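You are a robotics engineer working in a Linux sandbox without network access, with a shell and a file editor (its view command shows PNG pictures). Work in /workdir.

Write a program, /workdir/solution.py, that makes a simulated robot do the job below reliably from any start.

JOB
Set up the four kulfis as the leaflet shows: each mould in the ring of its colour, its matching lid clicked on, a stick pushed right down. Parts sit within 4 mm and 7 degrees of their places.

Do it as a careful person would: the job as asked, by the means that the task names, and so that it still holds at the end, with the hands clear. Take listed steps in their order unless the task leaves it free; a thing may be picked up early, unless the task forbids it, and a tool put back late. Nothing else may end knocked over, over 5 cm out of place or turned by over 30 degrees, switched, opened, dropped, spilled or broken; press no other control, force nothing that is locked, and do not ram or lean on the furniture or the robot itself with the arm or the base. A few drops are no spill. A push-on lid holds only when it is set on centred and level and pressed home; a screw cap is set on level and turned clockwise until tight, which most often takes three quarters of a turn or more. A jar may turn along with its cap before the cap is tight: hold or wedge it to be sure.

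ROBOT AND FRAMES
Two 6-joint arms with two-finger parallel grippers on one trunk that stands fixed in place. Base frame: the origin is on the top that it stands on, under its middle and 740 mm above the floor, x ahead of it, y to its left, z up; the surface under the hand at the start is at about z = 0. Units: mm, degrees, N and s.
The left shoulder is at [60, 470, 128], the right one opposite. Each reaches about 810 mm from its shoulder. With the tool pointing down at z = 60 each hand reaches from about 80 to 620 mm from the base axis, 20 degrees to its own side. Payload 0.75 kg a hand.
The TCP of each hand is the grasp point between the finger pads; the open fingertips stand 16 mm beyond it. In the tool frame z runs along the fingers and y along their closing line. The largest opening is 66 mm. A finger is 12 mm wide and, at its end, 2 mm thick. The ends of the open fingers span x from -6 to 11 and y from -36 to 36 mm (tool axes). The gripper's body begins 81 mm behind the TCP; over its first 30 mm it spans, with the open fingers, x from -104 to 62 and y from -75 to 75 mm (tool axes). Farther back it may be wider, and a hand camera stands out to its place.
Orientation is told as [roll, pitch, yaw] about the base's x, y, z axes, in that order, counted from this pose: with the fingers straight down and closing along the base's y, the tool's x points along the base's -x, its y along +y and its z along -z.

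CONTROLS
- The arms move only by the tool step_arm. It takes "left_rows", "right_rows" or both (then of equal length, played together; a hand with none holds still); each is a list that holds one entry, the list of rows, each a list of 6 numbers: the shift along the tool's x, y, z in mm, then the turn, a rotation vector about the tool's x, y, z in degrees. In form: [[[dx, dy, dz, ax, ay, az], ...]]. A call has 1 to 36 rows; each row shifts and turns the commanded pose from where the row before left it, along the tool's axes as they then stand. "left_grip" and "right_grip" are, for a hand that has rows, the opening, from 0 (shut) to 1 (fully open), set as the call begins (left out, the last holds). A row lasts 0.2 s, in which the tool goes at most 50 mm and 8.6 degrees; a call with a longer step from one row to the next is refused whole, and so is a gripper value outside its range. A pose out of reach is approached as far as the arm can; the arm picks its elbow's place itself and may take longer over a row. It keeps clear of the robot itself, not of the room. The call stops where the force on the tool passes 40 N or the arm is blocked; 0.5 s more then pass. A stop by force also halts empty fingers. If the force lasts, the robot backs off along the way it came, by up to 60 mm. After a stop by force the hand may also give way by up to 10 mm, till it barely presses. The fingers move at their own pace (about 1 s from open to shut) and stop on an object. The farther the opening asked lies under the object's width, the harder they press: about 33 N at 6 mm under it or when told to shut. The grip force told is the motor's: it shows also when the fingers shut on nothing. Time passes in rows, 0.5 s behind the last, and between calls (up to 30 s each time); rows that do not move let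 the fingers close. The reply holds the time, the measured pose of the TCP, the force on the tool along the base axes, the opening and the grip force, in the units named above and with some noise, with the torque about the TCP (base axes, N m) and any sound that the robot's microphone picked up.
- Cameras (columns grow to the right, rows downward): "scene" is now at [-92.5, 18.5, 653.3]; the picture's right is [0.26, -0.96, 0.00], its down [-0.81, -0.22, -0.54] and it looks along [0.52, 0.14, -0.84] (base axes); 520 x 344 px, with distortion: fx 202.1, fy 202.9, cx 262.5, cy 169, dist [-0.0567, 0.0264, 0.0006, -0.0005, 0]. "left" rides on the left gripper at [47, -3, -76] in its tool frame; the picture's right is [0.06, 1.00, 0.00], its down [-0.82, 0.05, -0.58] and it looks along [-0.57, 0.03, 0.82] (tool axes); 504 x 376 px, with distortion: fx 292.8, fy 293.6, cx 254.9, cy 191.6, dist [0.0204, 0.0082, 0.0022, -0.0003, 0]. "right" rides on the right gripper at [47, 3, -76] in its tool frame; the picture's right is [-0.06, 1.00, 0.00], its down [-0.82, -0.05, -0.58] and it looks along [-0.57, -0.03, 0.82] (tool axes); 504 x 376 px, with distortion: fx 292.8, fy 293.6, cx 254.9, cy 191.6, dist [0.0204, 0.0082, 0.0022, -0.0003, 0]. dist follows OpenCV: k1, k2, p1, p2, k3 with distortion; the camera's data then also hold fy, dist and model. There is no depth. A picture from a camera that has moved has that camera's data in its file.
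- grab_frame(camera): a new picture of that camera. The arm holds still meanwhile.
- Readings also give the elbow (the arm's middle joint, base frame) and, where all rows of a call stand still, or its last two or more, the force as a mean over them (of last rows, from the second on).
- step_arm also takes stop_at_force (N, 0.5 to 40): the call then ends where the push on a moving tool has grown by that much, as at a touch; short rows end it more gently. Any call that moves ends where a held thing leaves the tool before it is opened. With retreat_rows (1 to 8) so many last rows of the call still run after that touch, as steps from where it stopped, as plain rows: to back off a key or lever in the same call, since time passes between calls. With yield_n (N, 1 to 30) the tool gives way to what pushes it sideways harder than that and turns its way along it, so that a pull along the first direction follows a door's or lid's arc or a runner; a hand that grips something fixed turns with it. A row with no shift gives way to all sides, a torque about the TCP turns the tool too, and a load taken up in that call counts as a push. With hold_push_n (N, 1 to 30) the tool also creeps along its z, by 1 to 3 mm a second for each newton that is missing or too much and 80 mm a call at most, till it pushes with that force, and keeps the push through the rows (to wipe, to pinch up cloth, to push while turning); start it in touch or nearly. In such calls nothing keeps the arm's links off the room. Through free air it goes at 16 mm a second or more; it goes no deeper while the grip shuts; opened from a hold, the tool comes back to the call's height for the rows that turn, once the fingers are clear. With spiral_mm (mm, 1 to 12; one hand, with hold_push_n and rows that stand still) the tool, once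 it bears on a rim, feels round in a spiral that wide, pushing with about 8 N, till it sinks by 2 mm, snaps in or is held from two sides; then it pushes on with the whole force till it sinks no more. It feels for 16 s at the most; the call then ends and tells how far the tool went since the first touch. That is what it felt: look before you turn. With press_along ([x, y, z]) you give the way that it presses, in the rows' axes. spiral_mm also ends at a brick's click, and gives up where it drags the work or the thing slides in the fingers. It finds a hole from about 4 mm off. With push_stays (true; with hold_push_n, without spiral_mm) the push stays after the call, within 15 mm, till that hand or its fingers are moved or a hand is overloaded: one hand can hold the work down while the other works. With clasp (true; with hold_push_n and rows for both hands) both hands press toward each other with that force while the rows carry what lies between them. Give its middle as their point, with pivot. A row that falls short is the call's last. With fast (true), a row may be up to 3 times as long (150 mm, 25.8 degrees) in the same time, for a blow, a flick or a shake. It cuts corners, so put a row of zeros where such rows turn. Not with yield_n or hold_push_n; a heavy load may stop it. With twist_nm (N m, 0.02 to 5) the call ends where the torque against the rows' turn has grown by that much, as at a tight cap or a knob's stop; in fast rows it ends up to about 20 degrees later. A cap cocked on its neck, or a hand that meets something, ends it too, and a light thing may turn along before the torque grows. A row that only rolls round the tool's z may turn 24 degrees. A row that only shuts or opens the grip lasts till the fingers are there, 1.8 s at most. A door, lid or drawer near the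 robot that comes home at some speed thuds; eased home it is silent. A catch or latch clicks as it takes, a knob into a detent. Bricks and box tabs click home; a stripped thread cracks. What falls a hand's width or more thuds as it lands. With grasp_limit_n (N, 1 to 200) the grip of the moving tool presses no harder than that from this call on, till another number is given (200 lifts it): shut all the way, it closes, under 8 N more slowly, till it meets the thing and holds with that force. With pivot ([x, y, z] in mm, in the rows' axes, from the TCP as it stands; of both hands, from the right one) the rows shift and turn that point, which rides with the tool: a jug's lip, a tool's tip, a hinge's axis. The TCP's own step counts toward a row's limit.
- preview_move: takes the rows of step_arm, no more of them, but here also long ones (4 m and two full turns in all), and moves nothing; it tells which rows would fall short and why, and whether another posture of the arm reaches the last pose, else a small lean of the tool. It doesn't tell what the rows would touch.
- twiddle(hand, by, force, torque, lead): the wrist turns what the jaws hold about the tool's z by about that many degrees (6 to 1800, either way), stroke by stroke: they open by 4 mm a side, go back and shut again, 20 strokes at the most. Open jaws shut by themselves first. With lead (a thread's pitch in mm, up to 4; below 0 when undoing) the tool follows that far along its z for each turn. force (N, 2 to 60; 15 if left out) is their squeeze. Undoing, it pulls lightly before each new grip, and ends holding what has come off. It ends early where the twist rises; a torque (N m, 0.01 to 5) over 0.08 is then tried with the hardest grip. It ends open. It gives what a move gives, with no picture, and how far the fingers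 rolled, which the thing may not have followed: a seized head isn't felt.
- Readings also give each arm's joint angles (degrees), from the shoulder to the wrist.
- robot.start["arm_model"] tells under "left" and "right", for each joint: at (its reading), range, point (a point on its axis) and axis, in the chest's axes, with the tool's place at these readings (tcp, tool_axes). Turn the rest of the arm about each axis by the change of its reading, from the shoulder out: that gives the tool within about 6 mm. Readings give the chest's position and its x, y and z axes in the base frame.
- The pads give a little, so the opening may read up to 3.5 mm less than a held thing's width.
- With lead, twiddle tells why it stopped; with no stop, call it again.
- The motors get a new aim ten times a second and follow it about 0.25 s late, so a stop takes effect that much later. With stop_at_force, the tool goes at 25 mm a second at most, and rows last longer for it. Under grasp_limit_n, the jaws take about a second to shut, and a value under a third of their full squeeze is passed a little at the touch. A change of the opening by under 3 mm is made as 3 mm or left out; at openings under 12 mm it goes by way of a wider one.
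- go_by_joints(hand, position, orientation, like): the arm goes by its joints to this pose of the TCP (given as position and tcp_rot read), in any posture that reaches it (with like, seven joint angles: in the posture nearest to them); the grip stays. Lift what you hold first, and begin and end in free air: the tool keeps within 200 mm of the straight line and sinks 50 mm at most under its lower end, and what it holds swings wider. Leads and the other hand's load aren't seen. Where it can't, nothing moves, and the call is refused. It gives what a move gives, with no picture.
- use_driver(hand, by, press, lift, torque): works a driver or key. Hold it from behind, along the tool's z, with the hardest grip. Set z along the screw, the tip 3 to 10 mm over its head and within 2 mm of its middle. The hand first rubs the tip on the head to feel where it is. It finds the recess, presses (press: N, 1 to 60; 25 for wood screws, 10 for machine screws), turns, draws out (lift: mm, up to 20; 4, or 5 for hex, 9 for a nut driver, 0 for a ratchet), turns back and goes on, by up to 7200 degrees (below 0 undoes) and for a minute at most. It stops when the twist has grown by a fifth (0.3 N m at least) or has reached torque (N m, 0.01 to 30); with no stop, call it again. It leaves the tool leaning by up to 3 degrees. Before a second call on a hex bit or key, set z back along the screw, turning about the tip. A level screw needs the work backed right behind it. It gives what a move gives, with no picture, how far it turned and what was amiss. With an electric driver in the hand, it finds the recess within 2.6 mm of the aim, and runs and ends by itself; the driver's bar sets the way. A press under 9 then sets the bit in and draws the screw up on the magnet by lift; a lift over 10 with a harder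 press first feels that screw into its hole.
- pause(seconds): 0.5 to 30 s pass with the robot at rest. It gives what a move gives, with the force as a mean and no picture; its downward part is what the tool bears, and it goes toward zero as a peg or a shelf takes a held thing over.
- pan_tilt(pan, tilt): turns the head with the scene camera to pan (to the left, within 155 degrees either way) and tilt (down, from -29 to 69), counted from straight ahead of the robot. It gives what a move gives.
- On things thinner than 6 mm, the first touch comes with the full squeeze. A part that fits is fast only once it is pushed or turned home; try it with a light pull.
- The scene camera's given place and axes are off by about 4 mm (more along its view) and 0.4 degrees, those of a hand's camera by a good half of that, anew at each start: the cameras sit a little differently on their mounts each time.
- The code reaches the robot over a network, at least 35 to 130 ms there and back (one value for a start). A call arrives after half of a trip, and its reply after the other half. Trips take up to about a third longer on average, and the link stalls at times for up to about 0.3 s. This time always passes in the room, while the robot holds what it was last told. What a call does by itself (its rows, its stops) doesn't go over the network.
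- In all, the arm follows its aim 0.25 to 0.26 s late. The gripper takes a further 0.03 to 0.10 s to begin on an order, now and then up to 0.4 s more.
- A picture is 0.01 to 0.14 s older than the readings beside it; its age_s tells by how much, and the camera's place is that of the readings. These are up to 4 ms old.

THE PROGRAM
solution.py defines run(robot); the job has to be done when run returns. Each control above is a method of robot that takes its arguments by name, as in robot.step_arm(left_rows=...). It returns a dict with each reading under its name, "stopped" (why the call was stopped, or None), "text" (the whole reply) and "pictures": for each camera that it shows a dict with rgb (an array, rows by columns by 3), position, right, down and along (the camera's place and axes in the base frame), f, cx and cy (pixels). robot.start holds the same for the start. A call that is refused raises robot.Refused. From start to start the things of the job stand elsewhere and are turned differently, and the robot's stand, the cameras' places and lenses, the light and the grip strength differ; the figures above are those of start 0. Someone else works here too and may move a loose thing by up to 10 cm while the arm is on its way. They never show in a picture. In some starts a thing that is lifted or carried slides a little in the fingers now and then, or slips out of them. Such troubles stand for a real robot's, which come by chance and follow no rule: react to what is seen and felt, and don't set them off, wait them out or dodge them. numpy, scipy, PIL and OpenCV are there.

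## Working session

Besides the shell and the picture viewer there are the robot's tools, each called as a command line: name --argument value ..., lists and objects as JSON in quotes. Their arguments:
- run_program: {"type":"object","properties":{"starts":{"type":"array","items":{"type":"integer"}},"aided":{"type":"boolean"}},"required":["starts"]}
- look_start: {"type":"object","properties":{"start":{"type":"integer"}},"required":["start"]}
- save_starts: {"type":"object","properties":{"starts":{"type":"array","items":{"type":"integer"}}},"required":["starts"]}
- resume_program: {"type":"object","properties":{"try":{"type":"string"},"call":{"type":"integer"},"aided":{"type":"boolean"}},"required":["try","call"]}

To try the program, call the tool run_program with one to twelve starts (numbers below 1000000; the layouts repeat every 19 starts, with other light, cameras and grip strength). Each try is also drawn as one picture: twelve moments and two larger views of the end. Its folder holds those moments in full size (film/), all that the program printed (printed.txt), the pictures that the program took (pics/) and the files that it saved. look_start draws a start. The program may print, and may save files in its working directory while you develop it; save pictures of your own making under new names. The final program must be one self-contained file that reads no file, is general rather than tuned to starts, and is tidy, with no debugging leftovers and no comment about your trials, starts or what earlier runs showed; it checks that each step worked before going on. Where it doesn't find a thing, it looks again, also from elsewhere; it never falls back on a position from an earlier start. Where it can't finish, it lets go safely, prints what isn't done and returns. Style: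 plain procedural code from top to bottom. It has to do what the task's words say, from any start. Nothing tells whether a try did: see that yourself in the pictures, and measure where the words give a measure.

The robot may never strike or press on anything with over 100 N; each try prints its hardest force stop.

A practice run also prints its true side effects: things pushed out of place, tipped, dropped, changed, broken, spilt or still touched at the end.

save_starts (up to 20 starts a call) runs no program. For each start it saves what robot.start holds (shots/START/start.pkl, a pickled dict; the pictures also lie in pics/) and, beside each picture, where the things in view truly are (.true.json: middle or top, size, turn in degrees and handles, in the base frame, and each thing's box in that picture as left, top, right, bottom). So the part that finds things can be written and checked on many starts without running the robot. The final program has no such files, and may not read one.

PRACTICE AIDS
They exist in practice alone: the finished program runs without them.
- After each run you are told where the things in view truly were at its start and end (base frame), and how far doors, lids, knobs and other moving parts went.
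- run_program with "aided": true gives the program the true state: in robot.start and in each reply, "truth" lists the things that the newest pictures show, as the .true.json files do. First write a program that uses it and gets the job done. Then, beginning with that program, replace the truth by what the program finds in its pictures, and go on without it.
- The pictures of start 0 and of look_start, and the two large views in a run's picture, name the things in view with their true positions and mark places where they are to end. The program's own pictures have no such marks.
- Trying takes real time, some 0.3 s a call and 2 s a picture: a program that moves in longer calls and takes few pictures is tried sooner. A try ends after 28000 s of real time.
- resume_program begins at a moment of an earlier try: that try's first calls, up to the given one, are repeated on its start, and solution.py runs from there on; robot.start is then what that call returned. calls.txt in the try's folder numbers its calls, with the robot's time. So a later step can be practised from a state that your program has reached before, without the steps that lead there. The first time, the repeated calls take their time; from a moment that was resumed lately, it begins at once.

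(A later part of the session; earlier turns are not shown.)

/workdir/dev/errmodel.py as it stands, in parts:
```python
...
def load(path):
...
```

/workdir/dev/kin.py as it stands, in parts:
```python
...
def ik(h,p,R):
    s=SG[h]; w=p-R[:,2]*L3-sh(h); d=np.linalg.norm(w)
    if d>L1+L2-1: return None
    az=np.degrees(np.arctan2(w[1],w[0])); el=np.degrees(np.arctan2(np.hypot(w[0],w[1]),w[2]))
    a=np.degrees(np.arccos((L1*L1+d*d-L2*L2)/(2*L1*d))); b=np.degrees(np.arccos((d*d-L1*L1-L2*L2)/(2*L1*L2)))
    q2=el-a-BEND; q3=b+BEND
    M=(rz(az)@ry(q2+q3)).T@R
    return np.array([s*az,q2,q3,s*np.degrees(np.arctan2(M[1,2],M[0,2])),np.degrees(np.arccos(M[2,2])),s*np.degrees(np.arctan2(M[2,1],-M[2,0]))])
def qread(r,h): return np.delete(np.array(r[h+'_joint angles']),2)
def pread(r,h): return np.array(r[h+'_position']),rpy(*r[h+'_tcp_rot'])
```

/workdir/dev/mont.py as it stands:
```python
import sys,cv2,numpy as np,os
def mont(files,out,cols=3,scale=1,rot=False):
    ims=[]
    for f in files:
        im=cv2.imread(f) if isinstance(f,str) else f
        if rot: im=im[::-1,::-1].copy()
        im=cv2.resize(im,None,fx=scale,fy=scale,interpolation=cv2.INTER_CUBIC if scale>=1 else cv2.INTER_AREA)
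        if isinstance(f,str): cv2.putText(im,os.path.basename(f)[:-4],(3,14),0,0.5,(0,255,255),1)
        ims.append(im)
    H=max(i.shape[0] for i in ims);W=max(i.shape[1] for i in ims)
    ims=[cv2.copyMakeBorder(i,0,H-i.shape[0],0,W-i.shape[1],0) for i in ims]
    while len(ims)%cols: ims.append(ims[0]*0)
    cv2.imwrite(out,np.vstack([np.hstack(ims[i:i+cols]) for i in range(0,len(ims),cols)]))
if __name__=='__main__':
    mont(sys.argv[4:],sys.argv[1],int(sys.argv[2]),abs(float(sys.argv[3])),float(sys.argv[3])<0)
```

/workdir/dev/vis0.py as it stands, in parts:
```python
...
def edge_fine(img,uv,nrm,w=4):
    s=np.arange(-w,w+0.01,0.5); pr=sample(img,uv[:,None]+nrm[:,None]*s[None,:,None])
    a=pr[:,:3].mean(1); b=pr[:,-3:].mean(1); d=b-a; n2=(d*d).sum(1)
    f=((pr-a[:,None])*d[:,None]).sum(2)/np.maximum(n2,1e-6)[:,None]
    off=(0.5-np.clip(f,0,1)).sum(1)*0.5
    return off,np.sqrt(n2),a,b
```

View /workdir/v/a.png

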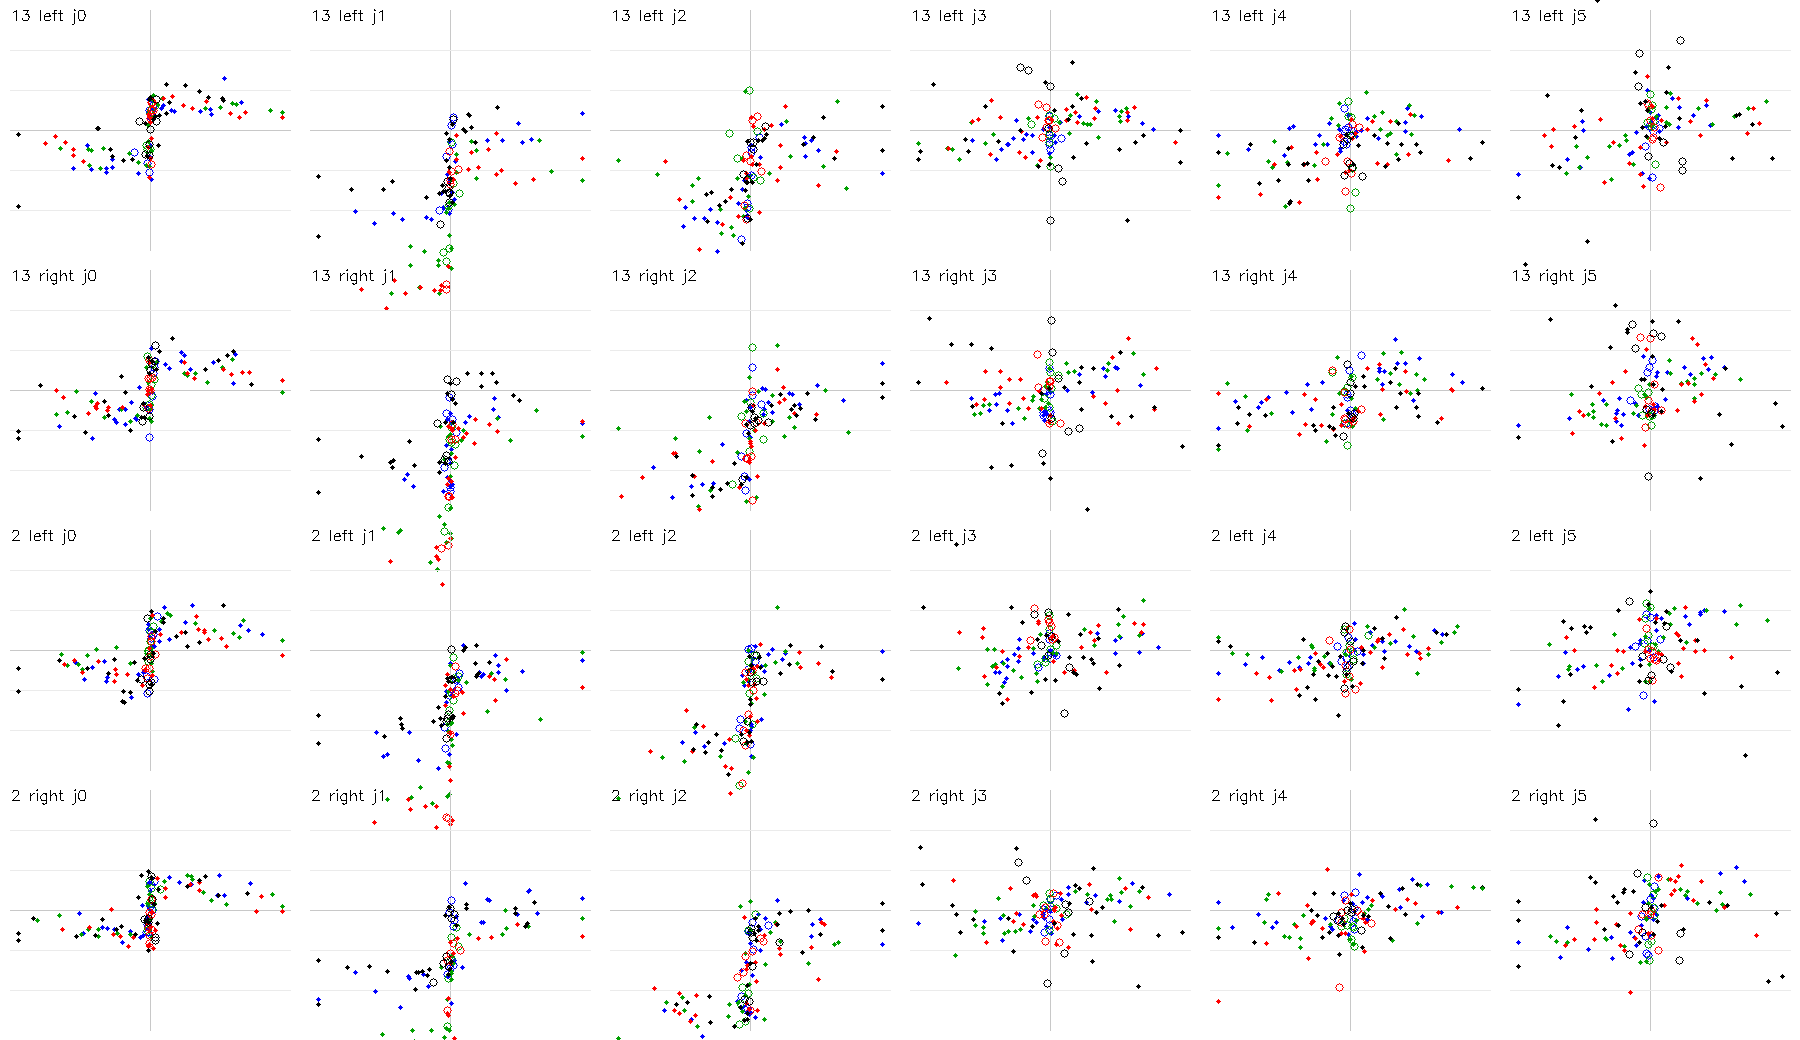

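```bash
cd /workdir && cat >> dev/fric.py <<'EOF'
print('cmd step | actual step | err (cmd-read) | jointread - ik(pose)')
for i in range(30,62):
    e=M[i]; print(e['still'],e['n'],e['qc']-e['qc0'],Q[i]-Q0[i],E[i],qread(e['r'],h)-Q[i],round(e['r']['time']-e['prev']['time'],1))
EOF
python3 dev/fric.py | tail -33
```

```text
cmd step | actual step | err (cmd-read) | jointread - ik(pose)
0 1 [ 0.29 -0.57  1.17 -0.03 -0.54 -0.25] [-0.   -0.35  0.17  0.21 -0.32 -0.02] [ 0.34 -0.95 -0.24 -0.11 -0.21 -0.09] [-0.03  0.1  -0.05  0.02  0.04 -0.07] 0.8
0 7 [ 26.2   27.68 -32.7   -0.16 -10.98   0.94] [ 26.72  26.85 -31.73  -0.77 -10.63   1.11] [ 0.04 -0.11 -1.61 -0.06 -0.23 -0.  ] [ 0.05  0.05 -0.02 -0.01 -0.03 -0.08] 2.0
2 1 [0. 0. 0. 0. 0. 0.] [ 0.04  0.11 -0.17 -0.11 -0.04  0.07] [ 0.01 -0.22 -1.44  0.05 -0.19 -0.07] [ 0.01  0.04 -0.15  0.01  0.01 -0.15] 1.3
0 1 [ 0.05 -0.32 -0.25 -0.75 -1.24 -0.62] [-0.02  0.04 -0.35 -0.85 -1.1  -0.05] [ 0.08 -0.58 -1.33  0.15 -0.34 -0.64] [ 0.03  0.1  -0.1   0.06  0.1  -0.09] 0.8
3 1 [0. 0. 0. 0. 0. 0.] [-0.01  0.03 -0.16  0.    0.03 -0.01] [ 0.09 -0.61 -1.16  0.15 -0.37 -0.63] [ 0.04  0.07 -0.03 -0.05 -0.03 -0.09] 1.5
0 1 [ 0.13  1.54  1.47  1.41 -0.91  0.69] [ 0.04  0.93  0.97  1.16 -1.4  -0.02] [ 0.17 -0.01 -0.67  0.39  0.13  0.09] [-0.    0.13 -0.1  -0.01  0.07 -0.07] 0.9
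0 1 [ 1.17 -1.51 -0.47 -1.63  2.44  1.2 ] [ 1.28 -0.01  0.25 -1.25  2.28  1.21] [ 0.07 -1.5  -1.37 -0.01  0.27  0.07] [ 0.02  0.05 -0.15 -0.06  0.08  0.02] 0.8
0 1 [-1.35 -1.03 -0.04 -1.08 -1.36  0.72] [-1.03 -0.83 -0.13 -0.76 -0.92  0.6 ] [-0.25 -1.7  -1.27 -0.3  -0.18  0.19] [-0.05  0.18 -0.12  0.    0.1  -0.07] 0.9
0 1 [0.84 0.85 0.13 1.47 1.14 0.48] [ 0.24  0.02 -0.08  1.02  1.13  0.31] [ 0.35 -0.87 -1.07  0.13 -0.17  0.38] [ 0.01  0.05 -0.15  0.08  0.07 -0.08] 0.8
3 1 [0. 0. 0. 0. 0. 0.] [-0.01 -0.02 -0.03  0.11  0.04 -0.03] [ 0.36 -0.85 -1.05  0.02 -0.21  0.41] [ 0.02  0.07 -0.12 -0.02  0.03  0.05] 1.5
0 1 [-1.18 -0.3   1.16  1.04  0.53 -2.37] [-0.54 -0.04  0.51  0.96  0.31 -1.56] [-0.29 -1.11 -0.4   0.13  0.01 -0.39] [ 0.05  0.11 -0.14 -0.09  0.12  0.02] 0.8
0 1 [-0.33  0.36 -1.92 -1.53 -1.32  0.72] [-0.32  0.02 -1.09 -1.11 -0.83  0.09] [-0.31 -0.76 -1.25 -0.29 -0.47  0.23] [-0.02  0.09 -0.15 -0.08  0.05  0.02] 0.9
0 1 [ 0.48 -0.91 -1.3   2.02  0.69  0.16] [-0.01  0.02 -1.39  1.49  0.25  0.14] [ 0.19 -1.69 -1.16  0.23 -0.04  0.26] [-0.02  0.07 -0.16  0.03  0.1  -0.12] 0.8
0 1 [ 0.96  1.71  1.24  1.22 -1.56  0.61] [ 1.03  0.33  0.34  1.2  -1.43  0.8 ] [ 0.12 -0.31 -0.28  0.22 -0.16  0.09] [ 0.05  0.14 -0.11 -0.07  0.03 -0.02] 0.9
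3 1 [0. 0. 0. 0. 0. 0.] [ 0.04  0.15 -0.02  0.28  0.06  0.06] [ 0.08 -0.45 -0.25 -0.06 -0.22  0.03] [ 0.01  0.09 -0.08  0.05 -0.03 -0.07] 1.4
0 1 [ 1.02 -1.09 -0.2  -2.06 -0.93  0.84] [ 0.69 -0.06  0.25 -1.57 -1.35  0.63] [ 0.42 -1.49 -0.68 -0.56  0.19  0.23] [ 0.03  0.15 -0.14  0.02  0.12 -0.1 ] 0.9
0 1 [ 0.67 -1.19  1.63 -0.38  2.17 -2.03] [ 0.71 -1.13  1.4  -0.69  2.06 -1.38] [ 0.38 -1.56 -0.43 -0.26  0.29 -0.41] [ 0.01  0.18 -0.24 -0.08  0.16 -0.02] 0.9
0 1 [-2.37 -0.25 -0.49 -0.14  1.7  -1.56] [-1.87 -0.3  -0.01 -0.26  1.7  -1.65] [-0.13 -1.51 -0.93 -0.08  0.29 -0.33] [-0.01  0.18 -0.23 -0.02  0.16 -0.07] 0.9
0 1 [ 1.18  2.07  0.83  1.49  0.02 -0.57] [ 0.62  0.87 -0.16  1.34  0.71 -0.43] [ 0.43 -0.31  0.04  0.04 -0.38 -0.46] [-0.03  0.01  0.02  0.04 -0.05 -0.04] 0.8
3 1 [0. 0. 0. 0. 0. 0.] [ 0.17  0.03  0.1   0.    0.07 -0.02] [ 0.26 -0.34 -0.06  0.04 -0.45 -0.44] [-0.01  0.08 -0.07  0.04 -0.02 -0.12] 1.5
0 1 [-1.82  1.44  0.2   0.84  0.4   0.28] [-1.5   1.31  0.01  1.07  0.1  -0.08] [-0.07 -0.21  0.1  -0.15 -0.13 -0.09] [-0.01  0.07 -0.18 -0.03  0.08  0.06] 0.8
0 1 [-1.02  0.92 -0.7  -1.2  -1.05  1.97] [-0.86  0.95 -0.07 -1.1  -0.82  1.68] [-0.24 -0.23 -0.55 -0.22 -0.35  0.19] [ 0.05  0.12 -0.11 -0.03  0.09 -0.02] 0.9
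0 1 [-0.94 -0.54  0.3   0.86 -0.   -1.  ] [-0.85  0.03  0.01  0.42  0.06 -0.16] [-0.33 -0.8  -0.25  0.24 -0.43 -0.66] [ 0.    0.09 -0.11  0.05  0.03 -0.16] 0.8
0 1 [ 0.59  0.18 -1.96  0.6  -0.93 -0.44] [-0.04  0.06 -1.13  0.63 -1.01 -0.72] [ 0.29 -0.66 -1.1   0.19 -0.34 -0.37] [ 0.04  0.14 -0.08  0.02 -0.07 -0.04] 0.9
3 1 [0. 0. 0. 0. 0. 0.] [ 0.03 -0.03 -0.13 -0.01 -0.14  0.03] [ 0.26 -0.63 -0.96  0.2  -0.21 -0.39] [ 0.01  0.17 -0.15  0.02  0.07 -0.07] 1.4
0 1 [ 0.83 -1.58 -0.42 -1.62 -0.62  0.22] [ 0.89 -0.43 -0.2  -1.24 -0.78 -0.06] [ 0.21 -1.78 -1.16 -0.19 -0.07 -0.12] [-0.08  0.   -0.05  0.07 -0.05 -0.11] 0.9
0 1 [ 2.02  0.11  1.4  -0.5   0.5   0.43] [ 2.05 -0.09  0.42 -0.49  0.36 -0.  ] [ 0.19 -1.59 -0.16 -0.25  0.05  0.32] [-0.03  0.09 -0.07 -0.04 -0.02 -0.1 ] 0.8
0 1 [-0.29  0.74  1.24  1.43  1.43 -1.44] [ 0.01 -0.14  1.48  1.01  1.18 -0.75] [-0.12 -0.72 -0.41  0.18  0.31 -0.36] [-0.04  0.23 -0.25 -0.05  0.21 -0.05] 0.9
0 1 [-1.33 -1.41 -1.92 -1.06 -0.82  1.13] [-1.14 -0.62 -0.87 -0.57 -0.33  0.5 ] [-0.3  -1.5  -1.46 -0.27 -0.19  0.26] [ 0.    0.14 -0.09  0.02  0.14 -0.06] 0.9
3 1 [0. 0. 0. 0. 0. 0.] [-0.04 -0.05 -0.07 -0.01 -0.08  0.06] [-0.26 -1.46 -1.39 -0.26 -0.1   0.2 ] [ 0.04  0.09 -0.12  0.03  0.02 -0.02] 1.4
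0 1 [-0.06 -0.77 -0.14  0.03 -0.25  1.19] [ 0.03 -0.59 -0.33 -0.28  0.01  1.17] [-0.34 -1.64 -1.19  0.05 -0.37  0.21] [ 0.02  0.08 -0.08  0.01  0.01 -0.09] 1.0
0 4 [  7.14   6.83  -0.98  -0.48 -34.69  -0.62] [  6.83   5.54  -1.18  -0.56 -33.85  -0.32] [-0.02 -0.34 -1.04 -0.05 -1.14 -0.05] [-0.01  0.14 -0.1  -0.04 -0.04 -0.06] 1.4
```

```bash
cd /workdir && python3 - <<'EOF'
import sys; sys.path.insert(0,'/workdir/dev')
from mont import mont
import pickle,cv2,numpy as np
L=pickle.load(open('runs/005_start2/log.pkl','rb'))
ims=[]
for e in L:
    if e['kind']=='snap' and e['cam']=='left':
        im=e['pic']['rgb'][:,:,::-1]; print(e['r']['left_finger_gap'])
        ims.append((255*(im/255.)**0.55).astype(np.uint8))
mont(ims,'v/a.png',3,1.2)
ims=[]
for s in (6,12,15,9):
    d=pickle.load(open(f'shots/{s}/start.pkl','rb')); im=d['pictures']['scene']['rgb'][0:170,290:520,::-1]
    ims.append((255*(im/255.)**0.6).astype(np.uint8))
mont(ims,'v/b.png',2,3)
EOF
```

```text
66.0
49.9
33.1
16.1
0.0
66.0
```

View /workdir/v/a.png

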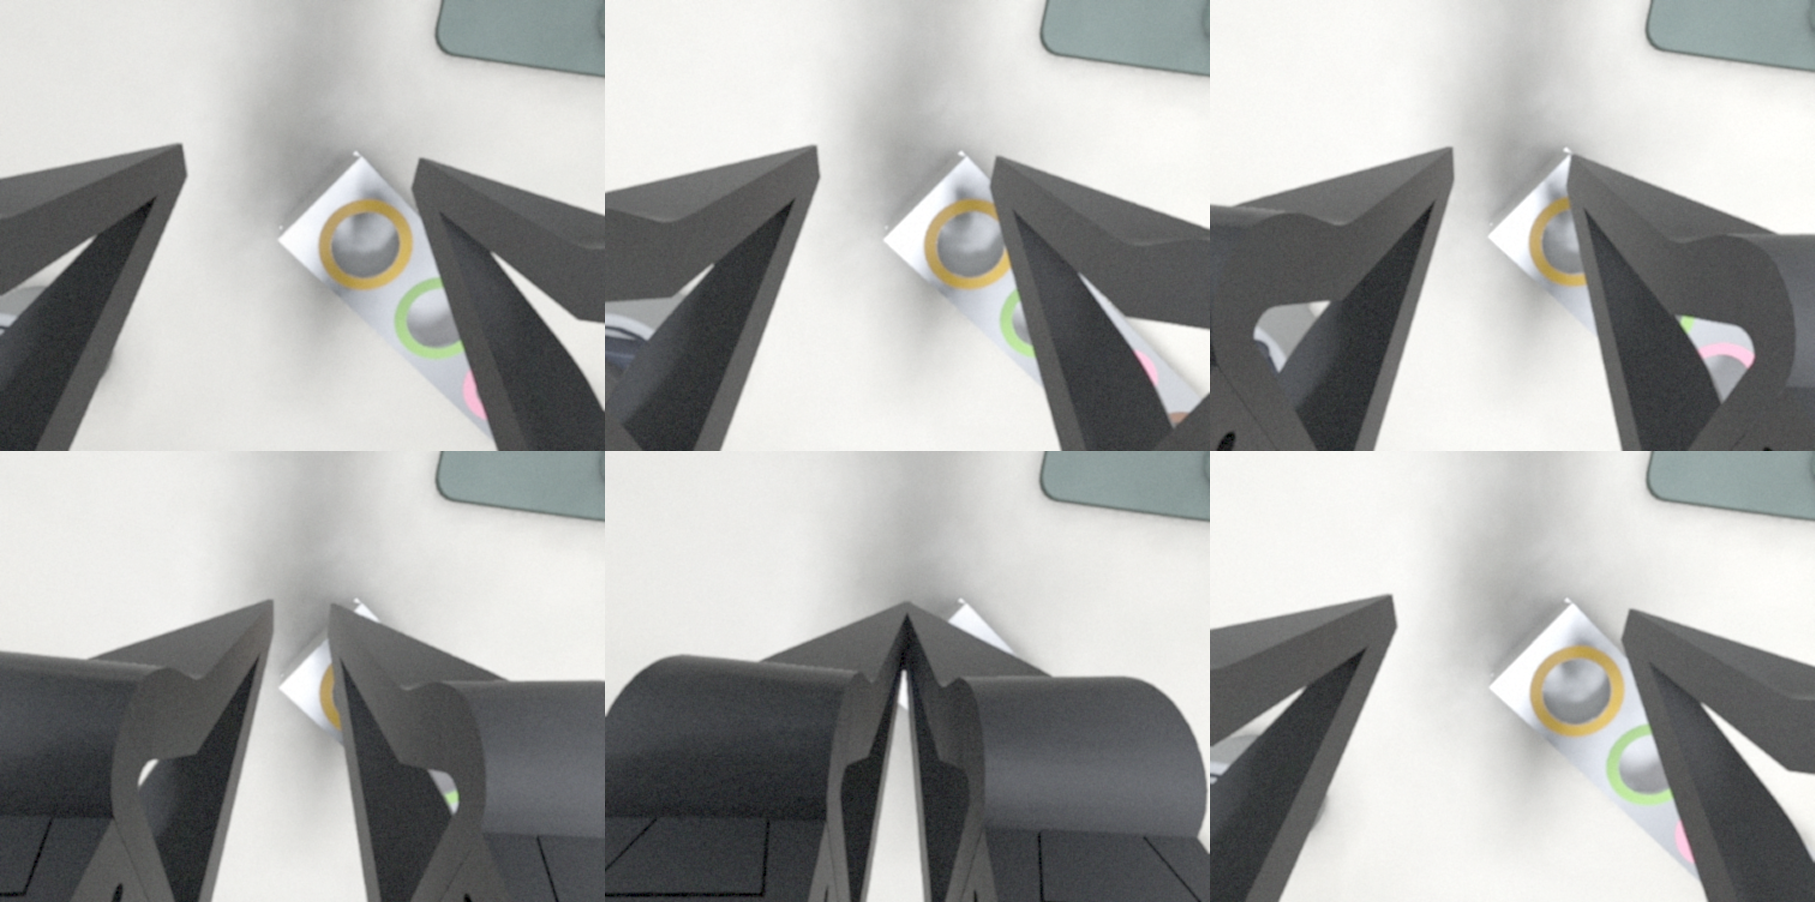

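View /workdir/v/b.png

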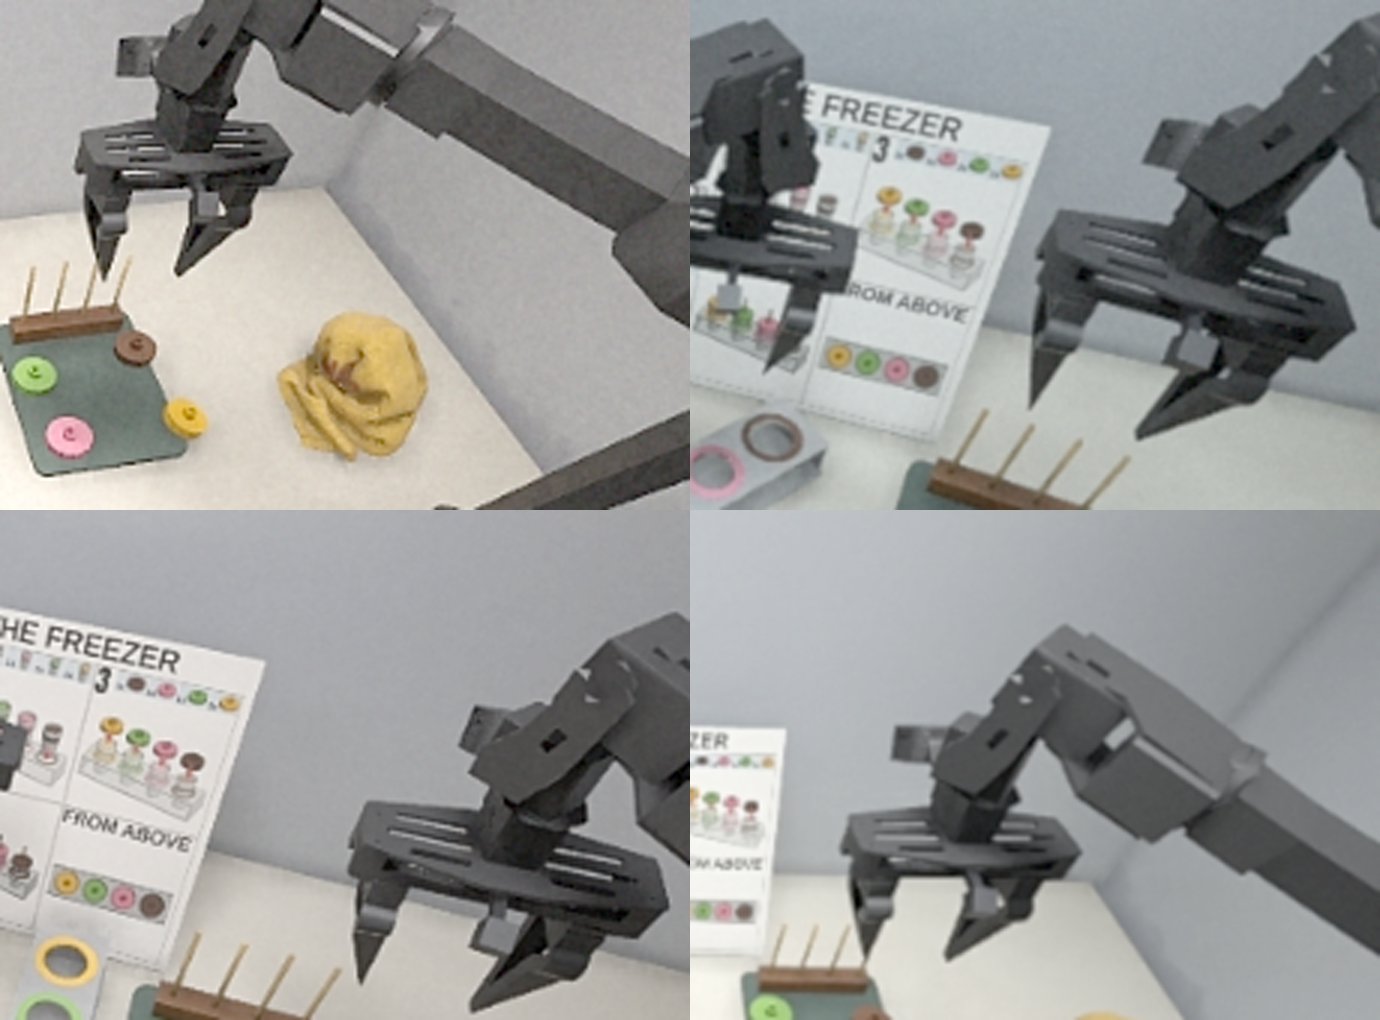

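```bash
cd /workdir && cat > dev/fing.py <<'EOF'
import sys; sys.path.insert(0,'/workdir/dev')
from kin import *; from vis0 import *
import pickle
from scipy.optimize import least_squares
np.set_printoptions(precision=2,suppress=True,linewidth=170)
def rays(c,uv):
    K=np.array([[c['f'],0,c['cx']],[0,c['fy'],c['cy']],[0,0,1]])
    n=cv2.undistortPoints(np.asarray(uv,float).reshape(-1,1,2),K,np.asarray(c['dist'],float))[:,0]
    return np.c_[n,np.ones(len(n))]
def lines(pic,A,B,sg):
    img=pic['rgb'].astype(np.float32); out=[]
    segs=[(A,A+np.array([sg*70,19+sg*4.])),(A,B),(B,B+np.array([sg*40,110.]))]
    c=cam(pic)
    for k,(a,b) in enumerate(segs):
        for W in (9,4,3):
            t=np.linspace(0.2,0.8 if k==1 else 1,30)[:,None]; uv=a+(b-a)*t; n=(b-a)[::-1]*[1,-1]; n=np.tile(n/np.linalg.norm(n),(30,1))
            off,con,_,_=edge_fine(img,uv,n,W); ok=con>60
            if ok.sum()<8: return None
            co=least_squares(lambda x:(x[0]+x[1]*t[:,0]-off)[ok],[0,0],loss='cauchy',f_scale=0.3).x
            a,b=a+n[0]*co[0],b+n[0]*(co[0]+co[1])
        r=rays(c,[a,b]); out.append(np.cross(r[0],r[1]))
    A=np.cross(out[0],out[1]);B=np.cross(out[1],out[2])
    return A/A[2],B/B[2],[o/np.linalg.norm(o) for o in out]
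G={'left':[((156,121),(160,147)),((353,133),(348,158))],'right':[((152,136),(158,161)),((352,124),(348,151))]}
for h in ('left','right'):
    M=[];C=[]
    for s in range(19):
        d=pickle.load(open(f'/workdir/shots/{s}/start.pkl','rb')); pic=d['pictures'][h]; p,R=pread(d,h); c=cam(pic)
        M.append(np.r_[R.T@(c['p']-p),Rot.from_matrix(R.T@c['R']).as_rotvec(degrees=True)])
        o=[lines(pic,np.array(a,float),np.array(b,float),sg) for (a,b),sg in zip(G[h],(-1,1))]
        if any(x is None for x in o): continue
        C.append(np.r_[o[0][0][:2],o[0][1][:2],o[1][0][:2],o[1][1][:2]]*293+[254.9,191.6]*4); print(h,s,C[-1])
    print('mount',np.mean(M,0),np.std(M,0)); print('mean',np.median(C,0),np.std(C,0))
    m=np.mean(M,0); Rm=Rot.from_rotvec(m[3:],degrees=True).as_matrix(); N=(np.median(C,0).reshape(4,2)-[254.9,191.6])/293
    for n,y in zip(N,(-33,-33,33,33)):
        d=Rm@np.r_[n,1]; print('  on pad plane',m[:3]+d*(y-m[1])/d[1])
EOF
python3 dev/fing.py
```

```text
left 0 [157.1  119.23 161.07 147.74 353.55 131.4  346.27 158.37]
left 1 [149.15 119.   151.16 131.64 355.23 132.39 347.23 160.07]
left 3 [156.55 119.57 160.8  148.8  361.74 132.41 353.81 160.17]
left 4 [148.62 116.59 151.49 133.73 353.06 127.56 345.86 155.91]
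left 5 [157.89 115.3  161.16 143.59 347.67 127.08 340.65 153.19]
left 7 [158.11 119.29 162.21 148.07 360.52 131.56 352.71 158.88]
left 8 [149.73 117.58 162.24 136.04 352.69 131.29 345.55 158.91]
left 9 [154.79 124.33 159.14 153.02 354.87 135.93 347.28 162.99]
left 10 [155.32 125.21 159.99 154.05 360.1  138.18 352.36 166.09]
left 11 [158.21 123.95 162.01 152.29 351.48 136.25 344.46 163.1 ]
left 13 [165.45 131.85 168.47 154.08 351.13 139.49 344.66 165.98]
left 15 [159.21 119.76 163.39 147.31 350.95 130.79 343.82 157.11]
left 16 [153.88 123.33 158.02 151.98 347.13 133.55 343.03 158.64]
left 17 [153.85 114.04 158.6  142.94 352.47 125.76 345.06 153.42]
left 18 [159.96 121.86 164.29 149.85 355.64 132.9  348.25 159.89]
mount [ 46.99  -2.84 -75.91 -28.08 -26.46  83.62] [0.61 0.49 0.14 0.07 0.06 0.07]
mean [156.55 119.57 161.07 148.07 353.06 132.39 345.86 158.91] [4.33 4.37 4.28 7.1  4.17 3.78 3.6  3.74]
  on pad plane [  9.05 -33.    16.61]
  on pad plane [ -1.65 -33.    17.22]
  on pad plane [ 8.14 33.   17.41]
  on pad plane [-2.14 33.   17.44]
right 0 [151.76 134.07 159.15 161.44 350.76 122.34 346.82 151.26]
right 6 [150.66 132.2  158.36 159.16 346.9  120.7  342.97 149.03]
right 9 [154.47 140.08 162.45 166.35 352.89 127.36 348.51 155.07]
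right 18 [154.89 138.21 162.64 165.32 357.59 126.58 352.87 154.85]
mount [ 46.95   2.82 -74.62 -26.86 -28.55  90.2 ] [0.36 0.31 0.21 0.06 0.06 0.07]
mean [153.11 136.14 160.8  163.38 351.83 124.46 347.66 153.06] [1.79 3.15 1.92 2.9  3.86 2.8  3.55 2.54]
  on pad plane [  8.58 -33.    14.57]
  on pad plane [ -1.71 -33.    14.62]
  on pad plane [ 6.93 33.   18.85]
  on pad plane [-3.97 33.   19.12]
```

```bash
mkdir -p /workdir/src && cd /workdir
cat > src/p1_base.py <<'EOF'
"""Set up four kulfis: every mould into its ring, then the lids clicked on, then the sticks pushed down.

Millimetres, degrees, newtons. A part's pose is its foot (middle of its underside) and its up axis.
A hand's pose is the middle between its fingertips and the tool's axes.
"""
import cv2
import numpy as np
from scipy.optimize import least_squares
from scipy.spatial import cKDTree
from scipy.spatial.transform import Rotation

# ---------------------------------------------------------------- the robot

HANDS = ("left", "right")
OTHER = {"left": "right", "right": "left"}
MIRROR = {"left": -1.0, "right": 1.0}
UPPER_ARM, ELBOW_BEND, FOREARM, WRIST_TO_TCP = 305.94, 11.31, 300.0, 199.7
JOINT_LOW = np.array([-100.0, -75.0, 24.0, -150.0, 18.0, -168.0])
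JOINT_HIGH = np.array([120.0, 64.0, 150.0, 150.0, 121.0, 168.0])
TIP_IN_TOOL = np.array([3.5, 0.0, 16.0])
FULL_GAP = 66.0
TOOL_DOWN = np.diag([-1.0, 1.0, -1.0])
UP = np.array([0.0, 0.0, 1.0])
SAG = np.array([0.0, 0.155, 0.17, 0.0, 0.4, 0.0])             # degrees a joint gives per N m of its own weight
STICTION = np.array([0.26, 0.2, 0.42, 0.12, 0.15, 0.2])       # degrees a moving joint trails its command
STICTION_PER_NM = np.array([0.0, 0.07, 0.0, 0.0, 0.0, 0.0])

# ---------------------------------------------------------------- the kit

COLOURS = ("yellow", "green", "pink", "brown")                # in their order along the stand
RING_PITCH, RING_OUTER, RING_INNER, STAND_TOP, STAND_FLOOR = 72.0, 29.85, 21.8, 49.0, 3.0

arms = {}       # per hand: command, readings and calibration
world = {}      # the robot, the last reply and all that has been seen


# ---------------------------------------------------------------- geometry

def unit(v):
    v = np.asarray(v, float)
    return v / np.maximum(np.linalg.norm(v, axis=-1, keepdims=True), 1e-9)


def length(v):
    return np.linalg.norm(v, axis=-1)


def angle(a, b):
    return np.degrees(np.arccos(np.clip((unit(a) * unit(b)).sum(-1), -1, 1)))


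def turn(vector):
    return Rotation.from_rotvec(vector, degrees=True).as_matrix()


def turn_vector(matrix):
    return Rotation.from_matrix(matrix).as_rotvec(degrees=True)


def about(axis, degrees):
    """Rotation matrices about base axis 0, 1 or 2, for any array of angles."""
    a = np.radians(np.asarray(degrees, float))
    i, j = (axis + 1) % 3, (axis + 2) % 3
    m = np.zeros(a.shape + (3, 3))
    m[..., axis, axis] = 1
    m[..., i, i] = m[..., j, j] = np.cos(a)
    m[..., j, i], m[..., i, j] = np.sin(a), -np.sin(a)
    return m


def frame_of(axis):
    """Axes whose z is the given direction."""
    z = unit(axis)
    x = unit(np.cross([0.0, 1.0, 0.0], z) if abs(z[2]) > 0.7 else np.cross(UP, z))
    return np.stack([x, np.cross(z, x), z], -1)


def spokes(count):
    a = np.arange(count) * 2 * np.pi / count
    return np.c_[np.cos(a), np.sin(a), np.zeros(count)]


# ---------------------------------------------------------------- kinematics

def shoulder(hand):
    return np.array([60.0, -470.0 * MIRROR[hand], 127.9])


def chain(hand, q):
    """TCP, tool axes, and the point and axis of every joint."""
    s = MIRROR[hand]
    waist = about(2, s * q[..., 0])
    elbow = shoulder(hand) + (waist @ about(1, q[..., 1] + ELBOW_BEND))[..., 2] * UPPER_ARM
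    forearm = waist @ about(1, q[..., 1] + q[..., 2])
    wrist = elbow + forearm[..., 2] * FOREARM
    rolled = forearm @ about(2, s * q[..., 3])
    tool = rolled @ about(1, q[..., 4]) @ about(2, s * q[..., 5])
    base = np.broadcast_to(shoulder(hand), wrist.shape)
    points = np.stack([base, base, elbow, wrist, wrist, wrist], -2)
    axes = np.stack([s * waist[..., 2], waist[..., 1], waist[..., 1],
                     s * forearm[..., 2], rolled[..., 1], s * tool[..., 2]], -2)
    return wrist + tool[..., 2] * WRIST_TO_TCP, tool, points, axes


def solve_joints(hand, tcp, tool):
    """Joint angles for TCP poses, elbow up; NaN where the arm is too short."""
    s = MIRROR[hand]
    w = tcp - tool[..., 2] * WRIST_TO_TCP - shoulder(hand)
    d = length(w)
    with np.errstate(invalid="ignore"):
        lift = np.degrees(np.arccos((UPPER_ARM ** 2 + d * d - FOREARM ** 2) / (2 * UPPER_ARM * d)))
        fold = np.degrees(np.arccos((d * d - UPPER_ARM ** 2 - FOREARM ** 2) / (2 * UPPER_ARM * FOREARM)))
    heading = np.degrees(np.arctan2(w[..., 1], w[..., 0]))
    lean = angle(w, UP) - lift
    m = np.swapaxes(about(2, heading) @ about(1, lean + fold), -1, -2) @ tool
    wrist = np.degrees([s * np.arctan2(m[..., 1, 2], m[..., 0, 2]), np.arccos(np.clip(m[..., 2, 2], -1, 1)),
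                        s * np.arctan2(m[..., 2, 1], -m[..., 2, 0])])
    return np.stack([s * heading, lean - ELBOW_BEND, fold + ELBOW_BEND, *wrist], -1)


def hand_pose(hand, q=None):
    """Where the fingertips truly are at these joint readings (default: the present ones)."""
    arm = arms[hand]
    tcp, tool = chain(hand, (arm["q"] if q is None else q) + arm["zero"])[:2]
    return tcp + tool @ arm["tip"], tool


def joints_for(hand, tip, tool):
    arm = arms[hand]
    return solve_joints(hand, tip - tool @ arm["tip"], tool) - arm["zero"]


def joint_margin(q):
    """Degrees to the nearest limit of the range in use; negative where out of it."""
    return np.nan_to_num(np.minimum(q - JOINT_LOW, JOINT_HIGH - q).min(-1), nan=-99.0)


def weight_torques(hand, q):
    tcp, tool, points, axes = chain(hand, q)
    torques = np.zeros(6)
    for mass, centre, joints in ((0.8, (points[1] + points[2]) / 2, 2), (0.75, (points[2] + points[3]) / 2, 4),
                                 (0.9, points[3] + tool[:, 2] * 70, 6)):
        torques[:joints] -= np.cross(axes, centre - points)[:joints, 2] * mass * 9.81e-3
    return torques


EOF
cat > src/p2_motion.py <<'EOF'
# ---------------------------------------------------------------- motion

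def take_readings(reply):
    world["reply"] = reply
    for hand in HANDS:
        tool = Rotation.from_euler("xyz", reply[hand + "_tcp_rot"], degrees=True).as_matrix() @ TOOL_DOWN
        q = solve_joints(hand, np.array(reply[hand + "_position"], float), tool)
        told = np.delete(np.array(reply[hand + "_joint angles"], float), 2)
        arms[hand]["q"] = q if np.abs(q - told).max() < 1.5 else told
        arms[hand]["gap"] = reply[hand + "_finger_gap"]
        arms[hand]["force"] = np.array(reply.get(hand + "_mean force", reply[hand + "_force"]), float)


def sag(hand, q):
    return -SAG * weight_torques(hand, q)


def stiction(hand, q):
    return STICTION + STICTION_PER_NM * np.abs(weight_torques(hand, q))


def send(hand, commands, **options):
    """Play joint commands as rows. True if the call ran through."""
    arm = arms[hand]
    tcp, tool = chain(hand, np.array([arm["command"], *commands]))[:2]
    back = np.swapaxes(tool[:-1], 1, 2)
    rows = np.c_[(back @ np.diff(tcp, axis=0)[..., None])[..., 0], turn_vector(back @ tool[1:])]
    reply = world["robot"].step_arm(**{hand + "_rows": [rows.tolist()]}, **options)
    take_readings(reply)
    arm["command"] = np.array(commands[-1])
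    if reply["stopped"] or any("out of reach" in key for key in reply):
        arm["command"] = arm["q"] + sag(hand, arm["q"])
        arm["bias"] = np.zeros(6)
        return False
    return True


def follow(hand, path, speed=36.0, rest=0):
    """Go through joint poses at up to speed mm a row, leading each joint by its sag and friction."""
    arm = arms[hand]
    began = previous = arm["q"]
    command, rows = arm["command"], []
    for q in path:
        way = np.clip((q - previous) / 0.08, -1, 1)
        goal = q + sag(hand, q) + arm["bias"] + way * stiction(hand, q)
        tcp, tool = chain(hand, np.linspace(command, goal, 9))[:2]
        turned = length(turn_vector(np.swapaxes(tool[:-1], 1, 2) @ tool[1:])).max()
        count = int(max(length(np.diff(tcp, axis=0)).max() * 8 / speed, turned * 8 / 7.5)) + 1
        rows += list(np.linspace(command, goal, count + 1)[1:])
        began, previous, command = previous, q, goal
    rows += [command] * rest
    for first in range(0, len(rows), 36):
        if not send(hand, rows[first:first + 36]):
            return False
    arm["moved"] = arm["q"] - began
    return True


def learn_bias(hand):
    """After a move in free air: take over what the sag and friction model has missed."""
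    arm = arms[hand]
    q, moved = arm["q"], arm["moved"]
    lead, band = arm["command"] - q - sag(hand, q), stiction(hand, q)
    slid = np.abs(moved) > 0.12
    seen = np.where(slid, lead - np.sign(moved) * band, np.clip(arm["bias"], lead - band, lead + band))
    arm["bias"] += 0.6 * (seen - arm["bias"])


def settle(hand, tip, tool, within=0.8, point=np.zeros(3), tries=7):
    """Bring a point that rides on the hand onto its goal, by the joint readings. Returns what is left."""
    goal = joints_for(hand, tip, tool)
    for attempt in range(tries + 1):
        now, axes = hand_pose(hand)
        left = length(now + axes @ point - tip - tool @ point)
        if attempt == tries or (left < within and length(turn_vector(axes @ tool.T)) < within + 0.5):
            break
        if np.isnan(goal).any() or not follow(hand, [goal], speed=12.0):
            return np.inf
        learn_bias(hand)
    return left


def straight(hand, tip, tool, step=12.0):
    """Joint poses along the straight line from the hand to this pose."""
    now, axes = hand_pose(hand)
    twist = turn_vector(tool @ axes.T)
    count = int(max(length(tip - now) / step, length(twist) / 6)) + 1
    t = np.linspace(0, 1, count + 1)[1:, None]
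    return joints_for(hand, now + (tip - now) * t, turn(twist * t) @ axes)


def slide(hand, tip, tool, speed=12.0):
    path = straight(hand, tip, tool, speed * 0.7)
    return not np.isnan(path).any() and follow(hand, path, speed)


def grip(hand, gap, **options):
    arm = arms[hand]
    send(hand, [arm["command"]] * 2, **{hand + "_grip": float(np.clip(gap / FULL_GAP, 0, 1))}, **options)
    for _ in range(4):
        before = arm["gap"]
        if abs(before - gap) < 1.0:
            break
        send(hand, [arm["command"]])
        if abs(arm["gap"] - before) < 0.3:
            break
    return arm["gap"]


def wake(robot):
    """The first command is the level pose, from which the soft arms have sagged a little."""
    world.clear()
    world.update(robot=robot, white={}, stand=None, stand_views=[], parts={})
    for hand in HANDS:
        arms[hand] = dict(zero=np.zeros(6), tip=TIP_IN_TOOL.copy(), bias=np.zeros(6), moved=np.zeros(6), held=None)
    take_readings(robot.start)
    for hand in HANDS:
        arm = arms[hand]
        tcp, tool = chain(hand, arm["q"])[:2]
        picture = robot.start["pictures"][hand]
        axes = np.array([picture["right"], picture["down"], picture["along"]]).T
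        arm["mount"] = (tool.T @ (picture["position"] - tcp), turn(turn_vector(tool.T @ axes)))
        arm["given mount"] = arm["mount"]
        arm["lens"] = {key: picture[key] for key in ("f", "fy", "cx", "cy", "dist")}
        arm["command"] = arm["q"] + sag(hand, arm["q"])
        if length(turn_vector(tool @ TOOL_DOWN)) < 3:
            arm["command"] = solve_joints(hand, tcp + UP * 9, TOOL_DOWN)


EOF
cat > dev/build.sh <<'EOF'
#!/bin/bash
cd /workdir
if [ -n "$1" ]; then cat $(ls src/p*.py | grep -v p9_) dev/devlog.py "$@" > solution.py; else cat src/p*.py > solution.py; fi
cat src/p*.py > dev/lib.py
python3 -m py_compile solution.py
EOF
chmod +x dev/build.sh
cat > dev/devlog.py <<'EOF'


import pickle
np.set_printoptions(precision=2, suppress=True, linewidth=170)
LOG = []
def spy(robot):
    class Spy:
        Refused = robot.Refused
        start = robot.start
        def __getattr__(self, name):
            f = getattr(robot, name)
            def call(**kw):
                r = f(**kw)
                extra = {k: v for k, v in r.items() if k not in robot.start and 'allow' not in k and 'mean force' not in k and k not in ('taken',)}
                if r.get('stopped') or extra: print('   !!', name, r.get('stopped'), extra)
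                LOG.append(dict(call=name, kw=kw, r={k: v for k, v in r.items() if k != 'text'}, arms={h: {k: (v.copy() if hasattr(v, 'copy') else v) for k, v in arms[h].items()} for h in arms}))
                return r
            return call
    LOG.append(dict(call='start', r=robot.start))
    return Spy()
def dump():
    pickle.dump(LOG, open('log.pkl', 'wb'))
def thing(name):
    return [t for t in world['robot'].start['truth'] if t['name'] == name][0]
EOF
cat > dev/t_settle.py <<'EOF'
def run(robot):
    wake(spy(robot))
    rng = np.random.default_rng(1)
    for h in HANDS:
        follow(h, [joints_for(h, np.array([300, -400. * MIRROR[h], 350]), TOOL_DOWN)])
    for h in HANDS:
        s = MIRROR[h]
        for p, tilt in (([330, -300 * s, 200], 0), ([330, -40 * s, 190], 15), ([330, 90 * s, 200], 45)):
            p = np.array(p, float); az = np.degrees(np.arctan2(*(p - shoulder(h))[1::-1]))
            R = about(2, az) @ about(1, -tilt) @ TOOL_DOWN
            follow(h, [joints_for(h, p, R)]); learn_bias(h)
            for k in range(3):
                g = p + rng.uniform(-4, 4, 3) * (k > 0); e = []
                for i in range(6):
                    follow(h, [joints_for(h, g, R)], 12); learn_bias(h); e.append(length(hand_pose(h)[0] - g))
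                print(h, tilt, np.array(e), arms[h]['bias'])
            e = []
            for i in range(8):
                g = g - UP * 3
                follow(h, [joints_for(h, g, R)], 12); learn_bias(h); e.append(hand_pose(h)[0] - g)
            print(np.array(e).T)
        # press on the table
        p = np.array([170, -250. * s, 40]); az = np.degrees(np.arctan2(*(p - shoulder(h))[1::-1]))
        R = about(2, az + 40) @ about(1, -12) @ TOOL_DOWN
        grip(h, 20)
        follow(h, [joints_for(h, p + UP * 150, R)]); slide(h, p - UP * 25, R, 25); settle(h, p - UP * 25, R)
        for z in list(range(12, -40, -3)) + [-20, -5, 20]:
            g = np.r_[p[:2], z]; follow(h, [joints_for(h, g, R)], 12, rest=2)
            a = arms[h]; tcp, tool, P, A = chain(h, a['q'])
            tau = np.cross(A, tcp - P) @ a['force'] / 1000 + A @ np.array(world['reply'][h + '_wrist_torque'])
            print(z, hand_pose(h)[0], a['force'], 'e', a['command'] - a['q'] - sag(h, a['q']), 'tau', tau)
        slide(h, p + UP * 200, R, 30); grip(h, 66)
        follow(h, [joints_for(h, np.array([300, -400. * MIRROR[h], 350]), TOOL_DOWN)])
    dump()
EOF
dev/build.sh dev/t_settle.py
```

```text
(no output)
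```

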